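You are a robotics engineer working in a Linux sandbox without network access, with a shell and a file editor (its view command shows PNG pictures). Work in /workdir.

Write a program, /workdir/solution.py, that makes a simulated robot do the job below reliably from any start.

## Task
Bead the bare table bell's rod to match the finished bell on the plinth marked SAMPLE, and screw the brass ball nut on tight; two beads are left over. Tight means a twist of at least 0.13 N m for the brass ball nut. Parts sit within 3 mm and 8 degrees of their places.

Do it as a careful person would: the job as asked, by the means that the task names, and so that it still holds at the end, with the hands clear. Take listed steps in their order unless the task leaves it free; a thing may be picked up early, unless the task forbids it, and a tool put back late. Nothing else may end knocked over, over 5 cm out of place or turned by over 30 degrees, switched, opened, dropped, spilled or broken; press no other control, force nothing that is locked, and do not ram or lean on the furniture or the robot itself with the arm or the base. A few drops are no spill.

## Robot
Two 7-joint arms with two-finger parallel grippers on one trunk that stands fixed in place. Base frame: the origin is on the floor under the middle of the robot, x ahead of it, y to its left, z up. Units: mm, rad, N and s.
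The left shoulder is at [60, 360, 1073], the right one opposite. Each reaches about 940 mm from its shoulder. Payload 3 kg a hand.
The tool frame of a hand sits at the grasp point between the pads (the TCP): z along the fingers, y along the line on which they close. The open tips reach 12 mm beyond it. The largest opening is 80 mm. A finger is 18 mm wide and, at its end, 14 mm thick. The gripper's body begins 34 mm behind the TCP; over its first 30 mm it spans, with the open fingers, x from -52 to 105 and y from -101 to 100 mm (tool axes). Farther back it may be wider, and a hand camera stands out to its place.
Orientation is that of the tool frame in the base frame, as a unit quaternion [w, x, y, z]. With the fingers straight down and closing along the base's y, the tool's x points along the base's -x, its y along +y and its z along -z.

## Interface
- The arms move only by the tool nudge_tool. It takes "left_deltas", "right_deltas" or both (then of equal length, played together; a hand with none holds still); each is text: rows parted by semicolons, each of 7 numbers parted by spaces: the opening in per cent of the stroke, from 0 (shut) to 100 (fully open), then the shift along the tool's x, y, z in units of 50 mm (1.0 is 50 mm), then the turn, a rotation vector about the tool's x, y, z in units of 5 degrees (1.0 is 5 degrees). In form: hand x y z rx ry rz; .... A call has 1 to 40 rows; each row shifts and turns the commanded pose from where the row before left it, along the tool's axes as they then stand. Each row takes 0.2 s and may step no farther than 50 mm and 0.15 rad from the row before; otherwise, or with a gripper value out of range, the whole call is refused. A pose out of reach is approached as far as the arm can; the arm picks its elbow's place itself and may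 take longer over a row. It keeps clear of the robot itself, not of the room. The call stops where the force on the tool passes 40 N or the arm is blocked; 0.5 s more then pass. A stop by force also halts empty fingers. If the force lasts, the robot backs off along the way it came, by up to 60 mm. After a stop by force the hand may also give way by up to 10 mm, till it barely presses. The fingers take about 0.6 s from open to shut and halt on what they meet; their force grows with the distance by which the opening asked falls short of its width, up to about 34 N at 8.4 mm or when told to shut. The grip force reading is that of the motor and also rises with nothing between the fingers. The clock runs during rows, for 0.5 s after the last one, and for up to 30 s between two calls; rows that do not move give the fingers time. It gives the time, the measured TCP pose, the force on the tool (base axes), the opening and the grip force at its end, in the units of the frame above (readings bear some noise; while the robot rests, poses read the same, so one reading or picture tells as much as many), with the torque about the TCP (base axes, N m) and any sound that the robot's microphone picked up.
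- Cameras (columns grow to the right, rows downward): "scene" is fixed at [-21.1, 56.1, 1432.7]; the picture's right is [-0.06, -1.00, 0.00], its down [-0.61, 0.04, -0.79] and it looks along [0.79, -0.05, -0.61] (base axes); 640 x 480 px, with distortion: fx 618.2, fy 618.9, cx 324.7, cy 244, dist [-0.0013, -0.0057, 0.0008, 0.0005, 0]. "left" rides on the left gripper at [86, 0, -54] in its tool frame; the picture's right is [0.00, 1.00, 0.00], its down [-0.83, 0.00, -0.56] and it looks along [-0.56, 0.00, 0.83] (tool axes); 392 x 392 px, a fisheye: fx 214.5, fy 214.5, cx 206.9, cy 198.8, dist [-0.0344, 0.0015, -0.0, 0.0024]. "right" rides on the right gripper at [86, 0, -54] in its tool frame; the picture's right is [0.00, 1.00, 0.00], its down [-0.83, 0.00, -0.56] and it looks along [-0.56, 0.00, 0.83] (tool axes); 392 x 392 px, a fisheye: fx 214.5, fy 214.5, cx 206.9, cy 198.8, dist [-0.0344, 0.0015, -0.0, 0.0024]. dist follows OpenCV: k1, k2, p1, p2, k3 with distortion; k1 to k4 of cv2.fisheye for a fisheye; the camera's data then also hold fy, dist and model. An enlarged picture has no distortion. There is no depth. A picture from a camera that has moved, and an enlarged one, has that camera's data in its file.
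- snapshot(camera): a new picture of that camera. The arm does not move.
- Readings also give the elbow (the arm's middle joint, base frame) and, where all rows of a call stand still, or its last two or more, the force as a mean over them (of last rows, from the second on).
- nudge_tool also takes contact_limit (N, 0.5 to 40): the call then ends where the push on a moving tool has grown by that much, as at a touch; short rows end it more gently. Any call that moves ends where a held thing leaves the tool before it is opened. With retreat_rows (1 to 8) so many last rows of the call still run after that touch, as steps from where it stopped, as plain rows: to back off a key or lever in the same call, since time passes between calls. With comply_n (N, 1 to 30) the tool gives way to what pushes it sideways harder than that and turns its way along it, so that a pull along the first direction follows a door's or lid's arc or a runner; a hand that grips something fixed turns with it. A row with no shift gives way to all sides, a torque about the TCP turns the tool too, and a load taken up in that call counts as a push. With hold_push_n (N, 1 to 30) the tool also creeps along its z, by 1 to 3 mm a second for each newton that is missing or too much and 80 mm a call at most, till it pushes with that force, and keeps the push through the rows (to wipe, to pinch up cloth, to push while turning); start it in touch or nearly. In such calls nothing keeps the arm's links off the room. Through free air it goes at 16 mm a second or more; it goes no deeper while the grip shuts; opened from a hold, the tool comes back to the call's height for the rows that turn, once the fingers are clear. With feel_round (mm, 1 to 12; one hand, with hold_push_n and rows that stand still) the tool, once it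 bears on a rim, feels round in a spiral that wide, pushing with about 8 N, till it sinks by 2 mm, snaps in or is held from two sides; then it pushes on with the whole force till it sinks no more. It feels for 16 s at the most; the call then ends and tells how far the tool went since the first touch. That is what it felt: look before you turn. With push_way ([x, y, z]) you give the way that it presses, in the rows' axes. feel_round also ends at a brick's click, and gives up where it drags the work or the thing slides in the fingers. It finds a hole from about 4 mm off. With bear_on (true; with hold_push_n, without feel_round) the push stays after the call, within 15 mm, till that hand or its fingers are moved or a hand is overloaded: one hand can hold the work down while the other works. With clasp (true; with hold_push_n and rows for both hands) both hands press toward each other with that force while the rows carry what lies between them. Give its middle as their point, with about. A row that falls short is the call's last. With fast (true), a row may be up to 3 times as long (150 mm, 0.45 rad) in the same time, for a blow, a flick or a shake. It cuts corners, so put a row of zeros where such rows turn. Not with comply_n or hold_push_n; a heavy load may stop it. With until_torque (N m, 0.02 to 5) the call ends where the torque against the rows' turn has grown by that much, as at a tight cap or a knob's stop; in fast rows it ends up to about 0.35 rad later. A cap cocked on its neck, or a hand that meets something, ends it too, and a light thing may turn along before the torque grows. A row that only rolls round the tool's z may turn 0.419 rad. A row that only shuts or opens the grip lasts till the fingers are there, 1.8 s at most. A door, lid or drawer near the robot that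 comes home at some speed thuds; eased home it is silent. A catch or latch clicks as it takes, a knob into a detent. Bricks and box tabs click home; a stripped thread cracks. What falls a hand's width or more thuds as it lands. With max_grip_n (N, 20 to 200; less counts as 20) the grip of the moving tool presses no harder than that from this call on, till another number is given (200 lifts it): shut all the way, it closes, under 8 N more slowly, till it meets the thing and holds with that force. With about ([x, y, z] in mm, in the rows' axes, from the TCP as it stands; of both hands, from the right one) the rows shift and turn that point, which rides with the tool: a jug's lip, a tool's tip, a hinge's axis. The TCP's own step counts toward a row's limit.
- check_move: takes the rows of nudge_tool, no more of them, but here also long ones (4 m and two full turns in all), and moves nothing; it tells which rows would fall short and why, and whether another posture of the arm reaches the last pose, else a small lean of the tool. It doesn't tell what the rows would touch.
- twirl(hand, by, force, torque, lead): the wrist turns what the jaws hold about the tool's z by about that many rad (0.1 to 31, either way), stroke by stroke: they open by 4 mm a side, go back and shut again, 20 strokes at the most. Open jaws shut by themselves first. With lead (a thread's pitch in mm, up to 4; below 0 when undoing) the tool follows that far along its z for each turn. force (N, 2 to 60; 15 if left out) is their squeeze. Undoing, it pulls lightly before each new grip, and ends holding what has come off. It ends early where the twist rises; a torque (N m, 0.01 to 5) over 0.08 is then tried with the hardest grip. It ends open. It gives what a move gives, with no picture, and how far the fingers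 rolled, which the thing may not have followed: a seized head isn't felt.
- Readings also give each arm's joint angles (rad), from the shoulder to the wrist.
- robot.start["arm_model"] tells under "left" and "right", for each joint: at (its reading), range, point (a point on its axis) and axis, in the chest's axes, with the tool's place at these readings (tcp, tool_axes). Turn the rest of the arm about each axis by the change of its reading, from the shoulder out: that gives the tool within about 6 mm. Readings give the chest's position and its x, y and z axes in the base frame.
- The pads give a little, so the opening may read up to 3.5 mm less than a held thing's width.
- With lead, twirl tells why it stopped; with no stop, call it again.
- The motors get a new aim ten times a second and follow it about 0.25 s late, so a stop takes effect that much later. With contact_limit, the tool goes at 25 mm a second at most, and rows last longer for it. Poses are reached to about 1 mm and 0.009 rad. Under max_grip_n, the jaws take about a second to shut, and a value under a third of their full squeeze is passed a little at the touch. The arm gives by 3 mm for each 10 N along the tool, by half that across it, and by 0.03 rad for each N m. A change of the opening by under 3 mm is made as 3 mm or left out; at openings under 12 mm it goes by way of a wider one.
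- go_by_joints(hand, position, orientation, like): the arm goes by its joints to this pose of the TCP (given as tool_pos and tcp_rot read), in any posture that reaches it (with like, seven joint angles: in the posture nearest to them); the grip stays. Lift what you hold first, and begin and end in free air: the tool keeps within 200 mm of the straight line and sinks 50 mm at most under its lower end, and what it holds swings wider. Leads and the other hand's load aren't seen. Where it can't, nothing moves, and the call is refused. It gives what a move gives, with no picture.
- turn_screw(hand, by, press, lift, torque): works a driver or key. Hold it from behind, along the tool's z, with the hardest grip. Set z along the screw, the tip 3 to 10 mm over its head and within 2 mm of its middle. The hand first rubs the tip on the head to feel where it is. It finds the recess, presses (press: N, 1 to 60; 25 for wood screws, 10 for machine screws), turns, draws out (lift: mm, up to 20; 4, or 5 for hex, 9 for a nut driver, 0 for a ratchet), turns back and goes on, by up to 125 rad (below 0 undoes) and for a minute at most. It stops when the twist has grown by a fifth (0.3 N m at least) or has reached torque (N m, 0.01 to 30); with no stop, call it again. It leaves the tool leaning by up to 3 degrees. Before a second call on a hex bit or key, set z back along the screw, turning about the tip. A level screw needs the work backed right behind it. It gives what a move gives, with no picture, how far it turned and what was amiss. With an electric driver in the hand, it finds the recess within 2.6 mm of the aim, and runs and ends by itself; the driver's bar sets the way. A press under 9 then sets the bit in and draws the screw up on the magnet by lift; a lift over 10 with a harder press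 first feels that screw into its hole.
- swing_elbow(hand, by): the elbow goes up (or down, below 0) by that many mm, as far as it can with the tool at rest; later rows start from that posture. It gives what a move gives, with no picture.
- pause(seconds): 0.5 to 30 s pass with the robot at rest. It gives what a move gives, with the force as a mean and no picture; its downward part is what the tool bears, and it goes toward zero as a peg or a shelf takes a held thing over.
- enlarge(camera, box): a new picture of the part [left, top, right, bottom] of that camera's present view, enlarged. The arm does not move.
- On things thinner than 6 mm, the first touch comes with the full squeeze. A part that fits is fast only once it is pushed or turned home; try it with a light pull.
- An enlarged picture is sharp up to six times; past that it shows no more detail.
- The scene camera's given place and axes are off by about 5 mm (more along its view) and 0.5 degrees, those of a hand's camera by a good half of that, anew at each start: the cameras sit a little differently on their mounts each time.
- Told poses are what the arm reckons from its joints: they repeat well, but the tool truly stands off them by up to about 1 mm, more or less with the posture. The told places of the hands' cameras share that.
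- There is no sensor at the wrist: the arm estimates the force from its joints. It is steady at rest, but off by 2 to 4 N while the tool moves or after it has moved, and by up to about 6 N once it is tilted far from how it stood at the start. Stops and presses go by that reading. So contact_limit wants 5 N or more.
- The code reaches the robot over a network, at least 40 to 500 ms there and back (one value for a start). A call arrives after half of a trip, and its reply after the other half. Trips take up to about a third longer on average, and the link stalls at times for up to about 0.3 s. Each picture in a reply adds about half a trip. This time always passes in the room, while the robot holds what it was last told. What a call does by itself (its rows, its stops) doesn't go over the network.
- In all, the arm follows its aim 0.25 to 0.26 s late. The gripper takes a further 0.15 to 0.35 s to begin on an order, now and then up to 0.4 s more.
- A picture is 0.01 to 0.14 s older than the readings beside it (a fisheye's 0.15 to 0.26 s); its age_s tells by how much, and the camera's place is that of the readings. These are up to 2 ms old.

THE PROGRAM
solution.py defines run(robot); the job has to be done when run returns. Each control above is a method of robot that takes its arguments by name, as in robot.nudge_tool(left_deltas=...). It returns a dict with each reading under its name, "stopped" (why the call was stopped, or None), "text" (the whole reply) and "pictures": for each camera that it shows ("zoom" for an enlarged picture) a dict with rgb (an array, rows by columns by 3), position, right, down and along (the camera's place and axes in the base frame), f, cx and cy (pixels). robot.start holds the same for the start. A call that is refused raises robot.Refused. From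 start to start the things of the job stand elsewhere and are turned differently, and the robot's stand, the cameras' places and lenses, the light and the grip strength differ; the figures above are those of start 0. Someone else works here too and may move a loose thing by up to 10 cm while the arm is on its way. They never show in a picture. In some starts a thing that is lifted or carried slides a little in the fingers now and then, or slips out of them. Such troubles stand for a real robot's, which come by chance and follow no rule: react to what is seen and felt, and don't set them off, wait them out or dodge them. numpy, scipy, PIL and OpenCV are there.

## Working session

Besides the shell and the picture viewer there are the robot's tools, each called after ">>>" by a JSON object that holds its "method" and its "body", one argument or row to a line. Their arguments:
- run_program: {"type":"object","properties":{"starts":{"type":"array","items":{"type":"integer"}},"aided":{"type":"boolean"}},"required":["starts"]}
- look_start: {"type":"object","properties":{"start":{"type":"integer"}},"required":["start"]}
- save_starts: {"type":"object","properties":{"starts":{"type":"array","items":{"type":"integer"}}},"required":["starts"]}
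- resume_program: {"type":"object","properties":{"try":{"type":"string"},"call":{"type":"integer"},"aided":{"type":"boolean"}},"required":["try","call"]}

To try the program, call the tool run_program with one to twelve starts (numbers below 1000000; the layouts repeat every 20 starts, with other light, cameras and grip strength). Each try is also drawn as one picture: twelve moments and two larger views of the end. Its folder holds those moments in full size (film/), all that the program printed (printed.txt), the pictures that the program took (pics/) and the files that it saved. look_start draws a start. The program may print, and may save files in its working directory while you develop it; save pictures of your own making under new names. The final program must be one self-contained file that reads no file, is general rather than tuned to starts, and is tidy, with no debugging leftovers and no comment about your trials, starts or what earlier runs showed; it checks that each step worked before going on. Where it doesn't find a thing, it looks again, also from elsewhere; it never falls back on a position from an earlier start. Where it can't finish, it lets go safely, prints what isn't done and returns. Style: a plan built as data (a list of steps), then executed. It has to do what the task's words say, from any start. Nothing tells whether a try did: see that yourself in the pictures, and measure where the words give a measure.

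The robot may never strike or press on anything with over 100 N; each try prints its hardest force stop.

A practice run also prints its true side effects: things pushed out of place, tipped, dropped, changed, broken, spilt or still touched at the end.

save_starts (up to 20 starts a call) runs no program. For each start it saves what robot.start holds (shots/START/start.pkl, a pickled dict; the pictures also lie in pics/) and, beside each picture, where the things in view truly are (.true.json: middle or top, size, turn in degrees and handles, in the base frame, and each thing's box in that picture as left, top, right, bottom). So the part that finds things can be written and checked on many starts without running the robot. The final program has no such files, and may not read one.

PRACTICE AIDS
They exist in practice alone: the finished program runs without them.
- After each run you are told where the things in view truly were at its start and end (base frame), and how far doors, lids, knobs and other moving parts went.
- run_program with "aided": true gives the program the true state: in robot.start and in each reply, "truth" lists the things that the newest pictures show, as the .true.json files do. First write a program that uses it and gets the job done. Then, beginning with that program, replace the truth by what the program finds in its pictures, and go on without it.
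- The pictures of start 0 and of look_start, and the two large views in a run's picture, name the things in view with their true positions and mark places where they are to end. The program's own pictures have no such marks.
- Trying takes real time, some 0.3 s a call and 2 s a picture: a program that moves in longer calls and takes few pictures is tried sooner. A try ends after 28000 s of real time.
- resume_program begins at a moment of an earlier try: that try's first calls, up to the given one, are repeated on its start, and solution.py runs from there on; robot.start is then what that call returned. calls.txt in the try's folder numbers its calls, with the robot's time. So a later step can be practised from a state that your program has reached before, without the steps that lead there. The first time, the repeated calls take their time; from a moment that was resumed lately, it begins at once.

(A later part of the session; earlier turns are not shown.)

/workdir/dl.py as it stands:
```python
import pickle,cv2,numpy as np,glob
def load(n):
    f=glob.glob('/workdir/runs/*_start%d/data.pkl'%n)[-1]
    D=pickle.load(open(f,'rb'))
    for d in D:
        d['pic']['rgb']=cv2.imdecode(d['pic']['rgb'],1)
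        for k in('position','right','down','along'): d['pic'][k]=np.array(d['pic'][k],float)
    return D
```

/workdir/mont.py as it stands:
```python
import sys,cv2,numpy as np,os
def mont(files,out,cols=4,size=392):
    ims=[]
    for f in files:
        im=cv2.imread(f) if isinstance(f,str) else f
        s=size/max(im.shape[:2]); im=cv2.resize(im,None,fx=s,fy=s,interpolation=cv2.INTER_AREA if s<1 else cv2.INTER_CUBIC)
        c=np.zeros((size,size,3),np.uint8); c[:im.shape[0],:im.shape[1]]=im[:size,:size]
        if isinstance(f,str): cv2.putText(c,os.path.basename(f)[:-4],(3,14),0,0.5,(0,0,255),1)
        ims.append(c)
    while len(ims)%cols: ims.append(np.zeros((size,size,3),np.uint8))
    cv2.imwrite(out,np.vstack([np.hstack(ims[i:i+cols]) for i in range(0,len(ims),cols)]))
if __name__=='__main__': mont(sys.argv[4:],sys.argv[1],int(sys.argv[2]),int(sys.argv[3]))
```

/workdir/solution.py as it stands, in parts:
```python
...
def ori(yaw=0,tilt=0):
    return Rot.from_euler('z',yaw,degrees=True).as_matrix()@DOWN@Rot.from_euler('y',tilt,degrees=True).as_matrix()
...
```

View /workdir/v/a.png

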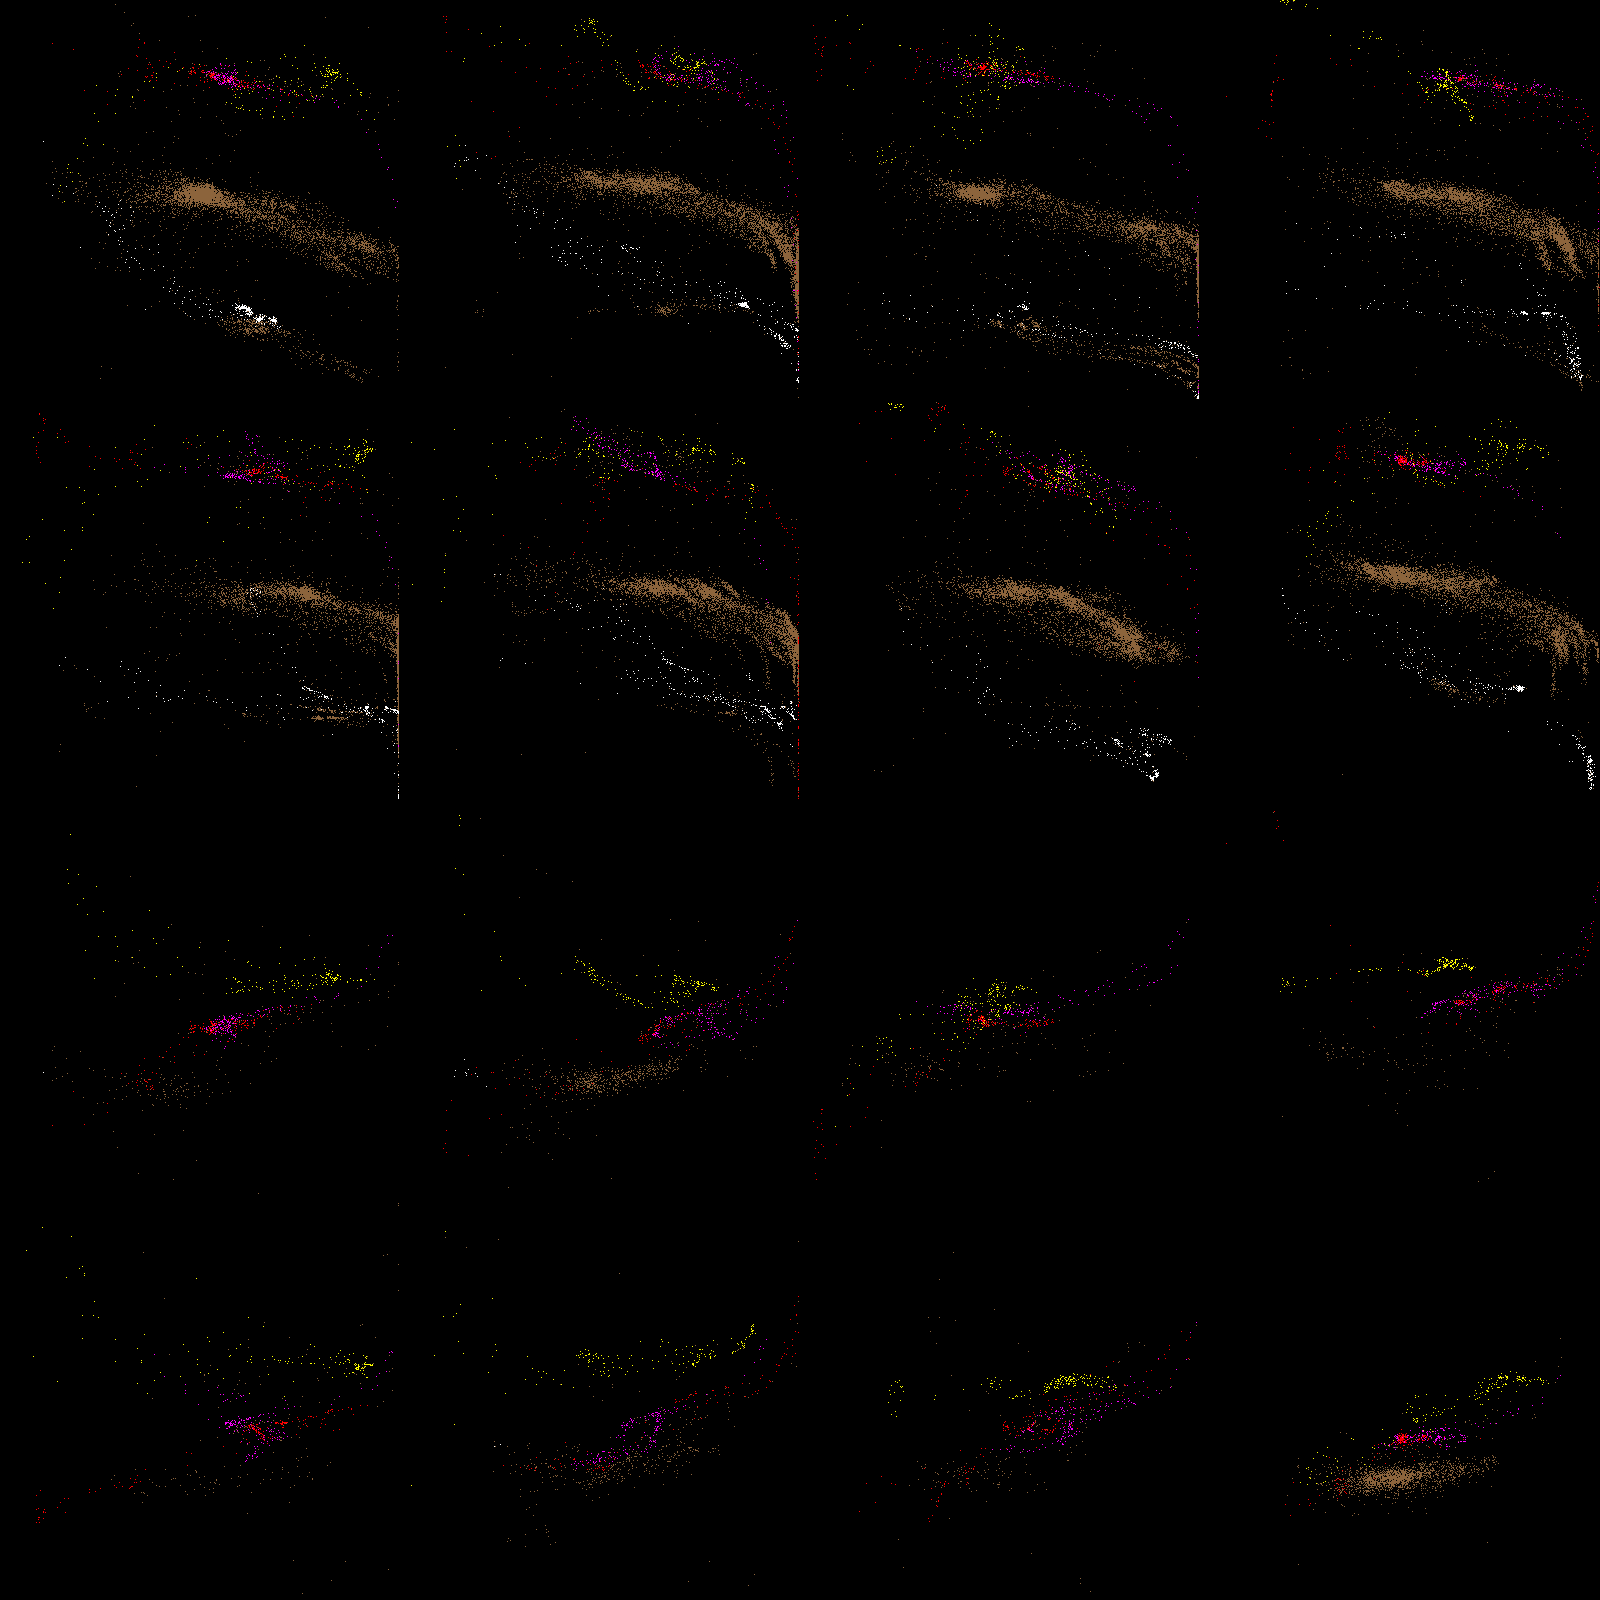

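```bash
mkdir -p /workdir/src && cd /workdir
cat > src/a_core.py <<'E'
"""Bead the bare table bell like the sample and screw its ball nut on tight.

Units are mm, degrees, N and N m; places are in the robot's base frame.
"""
from collections import namedtuple
from dataclasses import dataclass, field
from functools import cached_property
from itertools import permutations

import cv2
import numpy as np
from scipy.optimize import least_squares
from scipy.spatial.transform import Rotation

# ---------------------------------------------------------------- geometry

UP = np.array([0.0, 0.0, 1.0])
Pose = namedtuple("Pose", "pos yaw tilt", defaults=(0.0,))


class Trouble(Exception):
    """A step could not be done."""


def unit(v):
    return v / np.maximum(np.linalg.norm(v, axis=-1, keepdims=True), 1e-9)


def at(place, z):
    """The point above or below a place, at height z."""
    return np.array([place[0], place[1], z], float)


def apart(a, b):
    """Horizontal distance between two places."""
    return float(np.hypot(a[0] - b[0], a[1] - b[1]))


def heading(yaw):
    return np.array([np.cos(np.radians(yaw)), np.sin(np.radians(yaw)), 0.0])


def bearing(v):
    return float(np.degrees(np.arctan2(v[1], v[0])))


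def wrap(angle):
    return (angle + 180.0) % 360.0 - 180.0


def between(a, b):
    """Angle between two unit vectors."""
    return float(np.degrees(np.arccos(np.clip(a @ b, -1, 1))))


def basis(axis):
    """A rotation matrix whose third column is the axis."""
    x = unit(np.cross([0.0, 1.0, 0.0] if abs(axis[1]) < 0.9 else [1.0, 0.0, 0.0], axis))
    return np.column_stack([x, np.cross(axis, x), axis])


def attitude(yaw, tilt=0.0):
    """Tool orientation: fingers down, the camera looking toward yaw; a tilt above 0 lifts the camera."""
    return Rotation.from_euler("ZY", [yaw, 180.0 + tilt], degrees=True).as_matrix()


def ramp(x, zero, one):
    """0 at zero, 1 at one, linear in between."""
    return np.clip((x - zero) / (one - zero), 0.0, 1.0)


def bell_curve(x, width):
    return np.exp(-0.5 * (x / width) ** 2)


# ---------------------------------------------------------------- hands

STROKE = 80.0
FINGER_TIP = 12.0
SHOULDER = {"left": (60.0, 360.0), "right": (60.0, -360.0)}
WRIST_MIDDLE = {"left": -45.0, "right": 45.0}  # yaw, from the arm's bearing, halfway between the wrist's stops
WRIST_PLAY = 152.0


class Link:
    """The robot and its latest readings."""

    def __init__(self, robot):
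        self.robot = robot
        self.reply = robot.start

    def call(self, control, **arguments):
        self.reply = getattr(self.robot, control)(**arguments)
        return self.reply


class Hand:
    """One arm with its gripper and camera."""

    def __init__(self, link, side):
        self.link, self.side = link, side
        self.opening = STROKE
        self.yaw = 0.0
        self.yaw = self.pose.yaw
        self.lens = link.robot.start["pictures"][side]
        axes = np.column_stack([self.lens[k] for k in ("right", "down", "along")])
        self.camera_axes = self.rot.T @ axes
        self.camera_place = self.rot.T @ (np.array(self.lens["position"]) - self.pos)
        self.mount = np.zeros(6)  # the camera's true shift (mm) and turn (rad) from its told place

    def read(self, name):
        return np.array(self.link.reply[f"{self.side}_{name}"], float)

    @property
    def pos(self):
        return self.read("tool_pos")

    @property
    def rot(self):
        return Rotation.from_quat(np.roll(self.read("tcp_rot"), -1)).as_matrix()

    @property
    def width(self):
        return float(self.read("width"))

    @property
    def pose(self):
        rot = self.rot
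        yaw = self.yaw + wrap(bearing(rot[:, 1]) - 90.0 - self.yaw)
        return Pose(self.pos, yaw, float(np.degrees(np.arctan2(rot[2, 0], -rot[2, 2]))))

    def span(self, place):
        return apart(place, SHOULDER[self.side])

    def middle_yaw(self, place):
        return bearing(np.subtract(place[:2], SHOULDER[self.side])) + WRIST_MIDDLE[self.side]

    def wrist_yaw(self, place, yaw):
        """The yaw as the wrist can take it at that place, or None."""
        middle = self.middle_yaw(place)
        return middle + wrap(yaw - middle) if abs(wrap(yaw - middle)) <= WRIST_PLAY else None

    def rows(self, poses, step, turn):
        """Rows that lead from the measured pose through the poses."""
        rows, start, pos, rot = [], self.pose, self.pos, self.rot
        for goal in poses:
            way = np.subtract(goal.pos, start.pos)
            angle = np.hypot(goal.yaw - start.yaw, goal.tilt - start.tilt)
            count = int(max(1, np.ceil(np.linalg.norm(way) / step), np.ceil(angle / turn)))
            for share in np.arange(1, count + 1) / count:
                new_pos = start.pos + share * way
                new_rot = attitude(start.yaw + share * (goal.yaw - start.yaw),
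                                   start.tilt + share * (goal.tilt - start.tilt))
                twist = Rotation.from_matrix(rot.T @ new_rot).as_rotvec(degrees=True)
                rows.append([*(rot.T @ (new_pos - pos)), *twist])
                pos, rot = new_pos, new_rot
            start = goal
        return rows

    def deltas(self, rows):
        """Rows of shifts (mm) and turns (degrees) as the robot takes them."""
        grip = 100.0 * self.opening / STROKE
        scaled = np.array(rows, float) / [50, 50, 50, 5, 5, 5]
        return {f"{self.side}_deltas": "; ".join(" ".join(f"{v:.5f}" for v in (grip, *row)) for row in scaled)}

    def nudge(self, rows, **options):
        """Play rows; returns why they were stopped, or None."""
        for first in range(0, len(rows), 40):
            stopped = self.link.call("nudge_tool", **self.deltas(rows[first:first + 40]), **options)["stopped"]
            if stopped:
                return stopped
        return None

    def reaches(self, *poses):
        rows = self.rows(poses, 100.0, 25.0)
        return len(rows) <= 40 and "fall short" not in self.link.robot.check_move(**self.deltas(rows))["text"]

    def move(self, *poses, touch=None, step=40.0):
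        """Go through the poses, with touch only until the push grows by that much; returns a stop's reason."""
        rows = self.rows(poses, step, 7.0) + [[0.0] * 6]
        stopped = self.nudge(rows, **({"contact_limit": touch} if touch else {}))
        self.yaw = poses[-1].yaw
        return stopped

    def settle(self, pose, within=0.3):
        """Work off the last fraction of a millimetre."""
        for _ in range(5):
            if apart(self.pos, pose.pos) <= within and abs(self.pos[2] - pose.pos[2]) <= 0.7:
                break
            self.move(pose)

    def grip(self, opening):
        self.opening = float(np.clip(opening, 0.0, STROKE))
        self.nudge([[0.0] * 6])

    def picture(self, point, radius):
        """An enlarged picture of what lies within radius of the point."""
        rot, lens = self.rot, self.lens
        x, y, z = (rot @ self.camera_axes).T @ (point - self.pos - rot @ self.camera_place)
        off = np.arctan2(np.hypot(x, y), z)
        off *= 1.0 + sum(k * off ** (2 * i + 2) for i, k in enumerate(lens["dist"]))
        middle = np.array([lens["cx"], lens["cy"]]) + lens["f"] * off * unit(np.array([x, y]))
        size = len(lens["rgb"])
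        half = int(np.clip(lens["f"] * np.arctan2(radius, np.linalg.norm([x, y, z])), size / 12 + 1, size / 4))
        u, v = np.clip(middle, half, size - half).astype(int).tolist()
        return self.enlarge([u - half, v - half, u + half, v + half])

    def enlarge(self, box):
        reply = self.link.robot.enlarge(camera=self.side, box=box)
        return View(reply["pictures"]["zoom"], self)
E
cat > src/b_view.py <<'E'


# ---------------------------------------------------------------- pictures

class View:
    """An enlarged picture from a hand's camera."""

    def __init__(self, picture, hand):
        self.rgb = picture["rgb"]
        self.f, self.middle = picture["f"], np.array([picture["cx"], picture["cy"]], float)
        self.told_place = np.array(picture["position"], float)
        self.told_axes = np.column_stack([picture[k] for k in ("right", "down", "along")]).astype(float)
        self.hand = hand
E
cat > build.py <<'E'
import sys,glob
parts=sorted(glob.glob('/workdir/src/*.py'))
extra=sys.argv[1:]
s=''.join(open(p).read() for p in parts)
open('/workdir/lib.py','w').write(s)
for e in extra: s+='\n\n'+open(e).read()
open('/workdir/solution.py','w').write(s)
E
mkdir -p dev; cat > dev/collect2.py <<'E'
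import pickle
def run(robot):
    L=Link(robot); H={s:Hand(L,s) for s in('left','right')}; D=[]; T={}
    oe=robot.enlarge; last={}
    class RB:
        def __getattr__(s,k): return getattr(robot,k)
        def enlarge(s,**k):
            z=oe(**k); last['z']=z
            for t in z.get('truth') or []: T[(t['name'],tuple(t['centre']))]=t
            return z
    L.robot=RB()
    def keep(tag,h,v,**k):
        z=last['z']; p=dict(z['pictures']['zoom']); p['rgb']=cv2.imencode('.png',p['rgb'])[1]
        D.append(dict(tag=tag,hand=h.side,pic=p,pose=(h.pos,h.rot),width=h.width,truth=z.get('truth'),**k))
    for h in H.values():
        for s in(-1,1): keep('finger',h,h.picture(h.pos+h.rot@[9,s*47,-3],12))
    R,Lf=H['right'],H['left']
    for h,y in((Lf,230),(R,-230),(R,0)):
        h.opening=0
        if y==0: Lf.move(Pose(np.array([430,430,1050.]),0))
        h.move(Pose(np.array([520,y,1050.]),0))
        for x in(60,200):
            for yy in(10,130): keep('survey',h,h.enlarge([x,yy,x+150,yy+150]))
    R.grip(80)
    Ts=list(T.values())
    def get(n): return np.array([t for t in Ts if t['name']==n][0]['centre'],float)
    B=get('bare table bell'); S=get('finished sample bell')
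    P=max([get('purple faceted bead'),get('small blue bead')],key=lambda p:apart(p,B)); name='purple' if apart(P,get('purple faceted bead'))<1 else 'blue'
    for yaw in(-60,10,80,150):
        R.move(Pose(at(P,975),yaw)); keep('cal',R,R.picture(P,40),at=P,name=name)
    for tilt in (25,-15):
        if R.reaches(Pose(at(P,975),10,tilt)): R.move(Pose(at(P,975),10,tilt)); keep('cal',R,R.picture(P,40),at=P,name=name)
    R.move(Pose(at(P,975),10))
    if apart(P,B)>135:
        for z in (860,815):
            for yaw in(-60,10,80,150):
                R.move(Pose(at(P,z),yaw)); keep('cal',R,R.picture(P,25),at=P,name=name)
        R.move(Pose(at(P,975),150))
    R.move(Pose(at(B,985),-30)); keep('bell',R,R.picture(at(B,830),80)); 
    T2=[t for t in last['z']['truth'] if t['name']=='bare table bell']; B=np.array(T2[0]['centre'],float)
    for yaw in(-30,60,150):
        R.move(Pose(at(B,940),yaw)); keep('tip',R,R.picture(at(B,900),20),at=B)
    R.move(Pose(at(B,985),30))
    for yaw in(-10,50):
        R.move(Pose(at(S,975)-110*heading(yaw),yaw)); keep('sample',R,R.picture(at(S,885),75),at=S)
    pickle.dump(D,open('data.pkl','wb'))
E
python3 build.py dev/collect2.py && python3 -c "
import lib,base,numpy as np
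print(np.abs(lib.attitude(30,20)-base.ori(30,20)).max())
import pickle; s=pickle.load(open('shots/0/start.pkl','rb')); print({k:(v if k!='rgb' else v.shape) for k,v in s['pictures']['right'].items()})"
```

```text
1.1102230246251565e-16
{'position': array([ 374. , -237. , 1082.4]), 'right': array([1.1e-03, 1.0e+00, 4.0e-04]), 'down': array([ 0.8275, -0.0011,  0.5616]), 'along': array([ 5.616e-01, -3.000e-04, -8.275e-01]), 'f': 214.5, 'cx': 206.9, 'cy': 198.8, 'fy': 214.5, 'dist': array([-0.0344,  0.0015, -0.    ,  0.0024]), 'model': 'fisheye', 'age_s': 0.231, 'rgb': (392, 392, 3)}
```

>>> {"method": "run_program", "body": {
  "starts": [40,44,47,48,49,50],
  "aided": true
}}

```text
start 40: the program ran to its end; ended at 101 s after 64 calls; force stops 0; side effects: none; picture: runs/018_start40/film.png
truly, at the start (base frame, mm): bare table bell middle [611.0, -156.0, 835.0], turned -92.0 degrees; brass collar middle [630.0, 15.0, 773.0], turned 30.0 degrees; large red bead middle [717.0, 90.0, 779.0], turned 21.0 degrees; white disc bead middle [525.0, 36.0, 765.0], turned -93.0 degrees; teal faceted bead middle [683.0, 36.0, 778.0], turned 32.0 degrees; white disc bead middle [716.0, -9.0, 773.0], turned -52.0 degrees; small yellow bead middle [513.0, -56.0, 767.0], turned -92.0 degrees; brass ball nut middle [533.0, -99.0, 770.0], turned 69.0 degrees; finished sample bell middle [599.0, -291.0, 868.0], turned -74.0 degrees; sample plinth middle [599.0, -291.0, 773.0], turned -74.0 degrees; small blue bead middle [580.0, -39.0, 775.0], turned -90.0 degrees; purple faceted bead middle [635.0, 69.0, 778.0], turned -90.0 degrees; green bead board middle [635.0, 15.0, 764.0], turned -90.0 degrees; trinket dish middle [805.0, -195.0, 772.0], turned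 -90.0 degrees; trinket dish middle [805.0, -75.0, 772.0], turned -90.0 degrees; gift tag middle [830.0, -312.0, 760.0], turned 0.0 degrees
truly, at the end (base frame, mm): bare table bell middle [536.0, -212.0, 835.0], turned -93.0 degrees; brass collar middle [630.0, 15.0, 773.0], turned 30.0 degrees; large red bead middle [717.0, 90.0, 779.0], turned 21.0 degrees; white disc bead middle [525.0, 36.0, 765.0], turned -93.0 degrees; teal faceted bead middle [683.0, 36.0, 778.0], turned 32.0 degrees; white disc bead middle [716.0, -9.0, 773.0], turned -52.0 degrees; small yellow bead middle [513.0, -56.0, 767.0], turned -92.0 degrees; brass ball nut middle [533.0, -99.0, 770.0], turned 69.0 degrees; finished sample bell middle [599.0, -291.0, 868.0], turned -74.0 degrees; sample plinth middle [599.0, -291.0, 773.0], turned -74.0 degrees; gift tag middle [830.0, -312.0, 760.0], turned 0.0 degrees; trinket dish middle [805.0, -195.0, 772.0], turned -90.0 degrees; small blue bead middle [580.0, -39.0, 775.0], turned -90.0 degrees
truly, parts that move: kitchen scale tare button slides from 0 (shut) to 2 (open) mm: -0 at the start, -0 to -0 on the way, -0 at the end

start 44: the program ran to its end; ended at 95 s after 66 calls; force stops 0; side effects: none; picture: runs/018_start44/film.png
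truly, at the start (base frame, mm): bare table bell middle [624.0, -191.0, 835.0], turned 142.0 degrees; brass collar middle [527.0, -12.0, 773.0], turned 38.0 degrees; large red bead middle [596.0, 139.0, 771.0], turned -132.0 degrees; white disc bead middle [542.0, 136.0, 765.0], turned -58.0 degrees; teal faceted bead middle [686.0, 20.0, 770.0], turned -89.0 degrees; white disc bead middle [646.0, -42.0, 773.0], turned 66.0 degrees; small yellow bead middle [465.0, -39.0, 767.0], turned 160.0 degrees; brass ball nut middle [504.0, -246.0, 770.0], turned 0.0 degrees; finished sample bell middle [626.0, -306.0, 868.0], turned -93.0 degrees; sample plinth middle [626.0, -306.0, 773.0], turned -93.0 degrees; purple faceted bead middle [575.0, 49.0, 778.0], turned -90.0 degrees; green bead board middle [575.0, -5.0, 764.0], turned -90.0 degrees; small blue bead middle [521.0, -59.0, 775.0], turned -90.0 degrees; kitchen scale tare button middle [744.0, 25.0, 779.0], slid to -0.0 (shut 0.0, open 2.0); trinket dish middle [755.0, -195.0, 772.0], turned -90.0 degrees; gift tag middle [780.0, -312.0, 760.0], turned 0.0 degrees
truly, at the end (base frame, mm): bare table bell middle [624.0, -191.0, 835.0], turned 142.0 degrees; brass collar middle [527.0, -12.0, 773.0], turned 38.0 degrees; large red bead middle [596.0, 139.0, 771.0], turned -132.0 degrees; white disc bead middle [542.0, 136.0, 765.0], turned -58.0 degrees; teal faceted bead middle [686.0, 20.0, 770.0], turned -89.0 degrees; white disc bead middle [646.0, -42.0, 773.0], turned 66.0 degrees; small yellow bead middle [465.0, -39.0, 767.0], turned 160.0 degrees; brass ball nut middle [504.0, -246.0, 770.0], turned 0.0 degrees; finished sample bell middle [626.0, -306.0, 868.0], turned -93.0 degrees; sample plinth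 middle [626.0, -306.0, 773.0], turned -93.0 degrees; gift tag middle [780.0, -312.0, 760.0], turned 0.0 degrees; trinket dish middle [755.0, -195.0, 772.0], turned -90.0 degrees; small blue bead middle [521.0, -59.0, 775.0], turned -90.0 degrees; rubber stamp middle [865.0, -175.0, 799.0], turned 0.0 degrees; trinket dish middle [755.0, -75.0, 772.0], turned -90.0 degrees; plain wooden heart middle [910.0, -300.0, 764.0], turned -90.0 degrees
truly, parts that move: kitchen scale tare button slides from 0 (shut) to 2 (open) mm: -0 at the start, -0 to -0 on the way, -0 at the end

start 47: the program ran to its end; ended at 96 s after 66 calls; force stops 0; side effects: none; picture: runs/018_start47/film.png
truly, at the start (base frame, mm): bare table bell middle [546.0, -99.0, 835.0], turned 83.0 degrees; brass collar middle [504.0, 223.0, 765.0], turned 47.0 degrees; large red bead middle [561.0, 211.0, 771.0], turned 63.0 degrees; white disc bead middle [507.0, 161.0, 765.0], turned -53.0 degrees; teal faceted bead middle [643.0, 63.0, 770.0], turned 127.0 degrees; white disc bead middle [593.0, -24.0, 773.0], turned -124.0 degrees; small yellow bead middle [420.0, 63.0, 767.0], turned -115.0 degrees; brass ball nut middle [617.0, 183.0, 770.0], turned 74.0 degrees; finished sample bell middle [558.0, -237.0, 868.0], turned -81.0 degrees; sample plinth middle [558.0, -237.0, 773.0], turned -81.0 degrees; trinket dish middle [705.0, -145.0, 772.0], turned -90.0 degrees; small blue bead middle [471.0, -9.0, 775.0], turned -90.0 degrees; gift tag middle [730.0, -262.0, 760.0], turned 0.0 degrees; trinket dish middle [705.0, -25.0, 772.0], turned -90.0 degrees; green bead board middle [525.0, 45.0, 764.0], turned -90.0 degrees; rubber stamp middle [815.0, -125.0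, 799.0], turned 0.0 degrees
truly, at the end (base frame, mm): bare table bell middle [546.0, -99.0, 835.0], turned 83.0 degrees; brass collar middle [504.0, 223.0, 765.0], turned 47.0 degrees; large red bead middle [561.0, 211.0, 771.0], turned 63.0 degrees; white disc bead middle [507.0, 161.0, 765.0], turned -53.0 degrees; teal faceted bead middle [643.0, 63.0, 770.0], turned 127.0 degrees; white disc bead middle [593.0, -24.0, 773.0], turned -124.0 degrees; small yellow bead middle [420.0, 63.0, 767.0], turned -115.0 degrees; brass ball nut middle [617.0, 183.0, 770.0], turned 74.0 degrees; finished sample bell middle [558.0, -237.0, 868.0], turned -81.0 degrees; sample plinth middle [558.0, -237.0, 773.0], turned -81.0 degrees; gift tag middle [730.0, -262.0, 760.0], turned 0.0 degrees; trinket dish middle [705.0, -145.0, 772.0], turned -90.0 degrees; small blue bead middle [471.0, -9.0, 775.0], turned -90.0 degrees; trinket dish middle [705.0, -25.0, 772.0], turned -90.0 degrees; green bead board middle [525.0, 45.0, 764.0], turned -90.0 degrees; rubber stamp middle [815.0, -125.0, 799.0], turned 0.0 degrees
truly, parts that move: kitchen scale tare button slides from 0 (shut) to 2 (open) mm: -0 at the start, -0 to -0 on the way, -0 at the end

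start 48: the program ran to its end; ended at 88 s after 66 calls; force stops 0; side effects: none; picture: runs/018_start48/film.png
truly, at the start (base frame, mm): bare table bell middle [593.0, -219.0, 835.0], turned -67.0 degrees; brass collar middle [521.0, -79.0, 765.0], turned -149.0 degrees; large red bead middle [707.0, 106.0, 771.0], turned 4.0 degrees; white disc bead middle [551.0, -13.0, 773.0], turned 158.0 degrees; teal faceted bead middle [719.0, -82.0, 770.0], turned -50.0 degrees; white disc bead middle [685.0, -136.0, 773.0], turned -54.0 degrees; small yellow bead middle [589.0, -38.0, 775.0], turned -161.0 degrees; brass ball nut middle [738.0, 12.0, 770.0], turned 13.0 degrees; finished sample bell middle [656.0, -356.0, 868.0], turned -91.0 degrees; purple faceted bead middle [625.0, -1.0, 778.0], turned -90.0 degrees; sample plinth middle [656.0, -356.0, 773.0], turned -91.0 degrees; green bead board middle [625.0, -55.0, 764.0], turned -90.0 degrees; small blue bead middle [571.0, -109.0, 775.0], turned -90.0 degrees; trinket dish middle [805.0, -245.0, 772.0], turned -90.0 degrees; gift tag middle [830.0, -362.0, 760.0], turned 0.0 degrees; trinket dish middle [805.0, -125.0, 772.0], turned -90.0 degrees
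truly, at the end (base frame, mm): bare table bell middle [593.0, -219.0, 835.0], turned -67.0 degrees; brass collar middle [521.0, -79.0, 765.0], turned -149.0 degrees; large red bead middle [707.0, 106.0, 771.0], turned 4.0 degrees; white disc bead middle [551.0, -13.0, 773.0], turned 158.0 degrees; teal faceted bead middle [719.0, -82.0, 770.0], turned -50.0 degrees; white disc bead middle [685.0, -136.0, 773.0], turned -54.0 degrees; small yellow bead middle [589.0, -38.0, 775.0], turned -161.0 degrees; brass ball nut middle [738.0, 12.0, 770.0], turned 13.0 degrees; finished sample bell middle [656.0, -356.0, 868.0], turned -91.0 degrees; sample plinth middle [656.0, -356.0, 773.0], turned -91.0 degrees; gift tag middle [830.0, -362.0, 760.0], turned 0.0 degrees; trinket dish middle [805.0, -245.0, 772.0], turned -90.0 degrees; small blue bead middle [571.0, -109.0, 775.0], turned -90.0 degrees; rubber stamp middle [915.0, -225.0, 799.0], turned 0.0 degrees; trinket dish middle [805.0, -125.0, 772.0], turned -90.0 degrees; green bead board middle [625.0, -55.0, 764.0], turned -90.0 degrees
truly, parts that move: kitchen scale tare button slides from 0 (shut) to 2 (open) mm: -0 at the start, -0 to -0 on the way, -0 at the end

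start 49: the program ran to its end; ended at 83 s after 64 calls; force stops 0; side effects: none; picture: runs/018_start49/film.png
truly, at the start (base frame, mm): bare table bell middle [589.0, -61.0, 835.0], turned -89.0 degrees; brass collar middle [474.0, 89.0, 765.0], turned 116.0 degrees; large red bead middle [580.0, 245.0, 771.0], turned 6.0 degrees; white disc bead middle [540.0, 213.0, 765.0], turned 86.0 degrees; teal faceted bead middle [627.0, 115.0, 778.0], turned 136.0 degrees; white disc bead middle [640.0, 55.0, 773.0], turned 149.0 degrees; small yellow bead middle [521.0, 95.0, 775.0], turned -90.0 degrees; brass ball nut middle [478.0, -47.0, 770.0], turned -119.0 degrees; finished sample bell middle [572.0, -181.0, 868.0], turned -115.0 degrees; sample plinth middle [572.0, -181.0, 773.0], turned -115.0 degrees; purple faceted bead middle [575.0, 149.0, 778.0], turned -90.0 degrees; trinket dish middle [755.0, -95.0, 772.0], turned -90.0 degrees; green bead board middle [575.0, 95.0, 764.0], turned -90.0 degrees; gift tag middle [780.0, -212.0, 760.0], turned 0.0 degrees; small blue bead middle [521.0, 41.0, 775.0], turned -90.0 degrees; trinket dish middle [755.0, 25.0, 772.0], turned -90.0 degrees
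truly, at the end (base frame, mm): bare table bell middle [589.0, -61.0, 835.0], turned -89.0 degrees; brass collar middle [474.0, 89.0, 765.0], turned 116.0 degrees; large red bead middle [580.0, 245.0, 771.0], turned 6.0 degrees; white disc bead middle [540.0, 213.0, 765.0], turned 86.0 degrees; teal faceted bead middle [627.0, 115.0, 778.0], turned 136.0 degrees; white disc bead middle [640.0, 55.0, 773.0], turned 149.0 degrees; small yellow bead middle [521.0, 95.0, 775.0], turned -90.0 degrees; brass ball nut middle [478.0, -47.0, 770.0], turned -119.0 degrees; finished sample bell middle [572.0, -181.0, 868.0], turned -115.0 degrees; sample plinth middle [572.0, -181.0, 773.0], turned -115.0 degrees; gift tag middle [780.0, -212.0, 760.0], turned 0.0 degrees; small blue bead middle [521.0, 41.0, 775.0], turned -90.0 degrees; trinket dish middle [755.0, -95.0, 772.0], turned -90.0 degrees; purple faceted bead middle [575.0, 149.0, 778.0], turned -90.0 degrees; green bead board middle [575.0, 95.0, 764.0], turned -90.0 degrees; trinket dish middle [755.0, 25.0, 772.0], turned -90.0 degrees
truly, parts that move: kitchen scale tare button slides from 0 (shut) to 2 (open) mm: -0 at the start, -0 to -0 on the way, -0 at the end

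start 50: the program ran to its end; ended at 92 s after 66 calls; force stops 0; side effects: none; picture: runs/018_start50/film.png
truly, at the start (base frame, mm): bare table bell middle [587.0, -114.0, 835.0], turned -87.0 degrees; brass collar middle [489.0, -127.0, 765.0], turned -163.0 degrees; large red bead middle [669.0, 199.0, 771.0], turned -86.0 degrees; white disc bead middle [533.0, 188.0, 765.0], turned -180.0 degrees; teal faceted bead middle [629.0, 45.0, 778.0], turned -90.0 degrees; white disc bead middle [674.0, 1.0, 765.0], turned 166.0 degrees; small yellow bead middle [472.0, 77.0, 767.0], turned -134.0 degrees; brass ball nut middle [668.0, -63.0, 770.0], turned 78.0 degrees; finished sample bell middle [574.0, -223.0, 868.0], turned -100.0 degrees; purple faceted bead middle [575.0, 99.0, 778.0], turned -90.0 degrees; sample plinth middle [574.0, -223.0, 773.0], turned -100.0 degrees; green bead board middle [575.0, 45.0, 764.0], turned -90.0 degrees; trinket dish middle [755.0, -145.0, 772.0], turned -90.0 degrees; small blue bead middle [521.0, -9.0, 775.0], turned -90.0 degrees; gift tag middle [780.0, -262.0, 760.0], turned 0.0 degrees; kitchen scale tare button middle [744.0, 75.0, 779.0], slid to -0.0 (shut 0.0, open 2.0)
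truly, at the end (base frame, mm): bare table bell middle [587.0, -114.0, 835.0], turned -87.0 degrees; brass collar middle [489.0, -127.0, 765.0], turned -163.0 degrees; large red bead middle [669.0, 199.0, 771.0], turned -86.0 degrees; white disc bead middle [533.0, 188.0, 765.0], turned -180.0 degrees; teal faceted bead middle [629.0, 45.0, 778.0], turned -90.0 degrees; white disc bead middle [674.0, 1.0, 765.0], turned 166.0 degrees; small yellow bead middle [472.0, 77.0, 767.0], turned -134.0 degrees; brass ball nut middle [668.0, -63.0, 770.0], turned 78.0 degrees; finished sample bell middle [574.0, -223.0, 868.0], turned -100.0 degrees; sample plinth middle [574.0, -223.0, 773.0], turned -100.0 degrees; gift tag middle [780.0, -262.0, 760.0], turned 0.0 degrees; small blue bead middle [521.0, -9.0, 775.0], turned -90.0 degrees; trinket dish middle [755.0, -145.0, 772.0], turned -90.0 degrees; green bead board middle [575.0, 45.0, 764.0], turned -90.0 degrees; trinket dish middle [755.0, -25.0, 772.0], turned -90.0 degrees; rubber stamp middle [865.0, -125.0, 799.0], turned 0.0 degrees
truly, parts that move: kitchen scale tare button slides from 0 (shut) to 2 (open) mm: -0 at the start, -0 to -0 on the way, -0 at the end
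```

```bash
cd /workdir && python3 -c "
from dl import *
from mont import mont
D=load(44)
mont([d['pic']['rgb'][...,::-1].copy() for d in D if d['tag'] in('survey','finger','sample','tip')][:20],'v/a.png',5,330)
"
```

```text
(no output)
```

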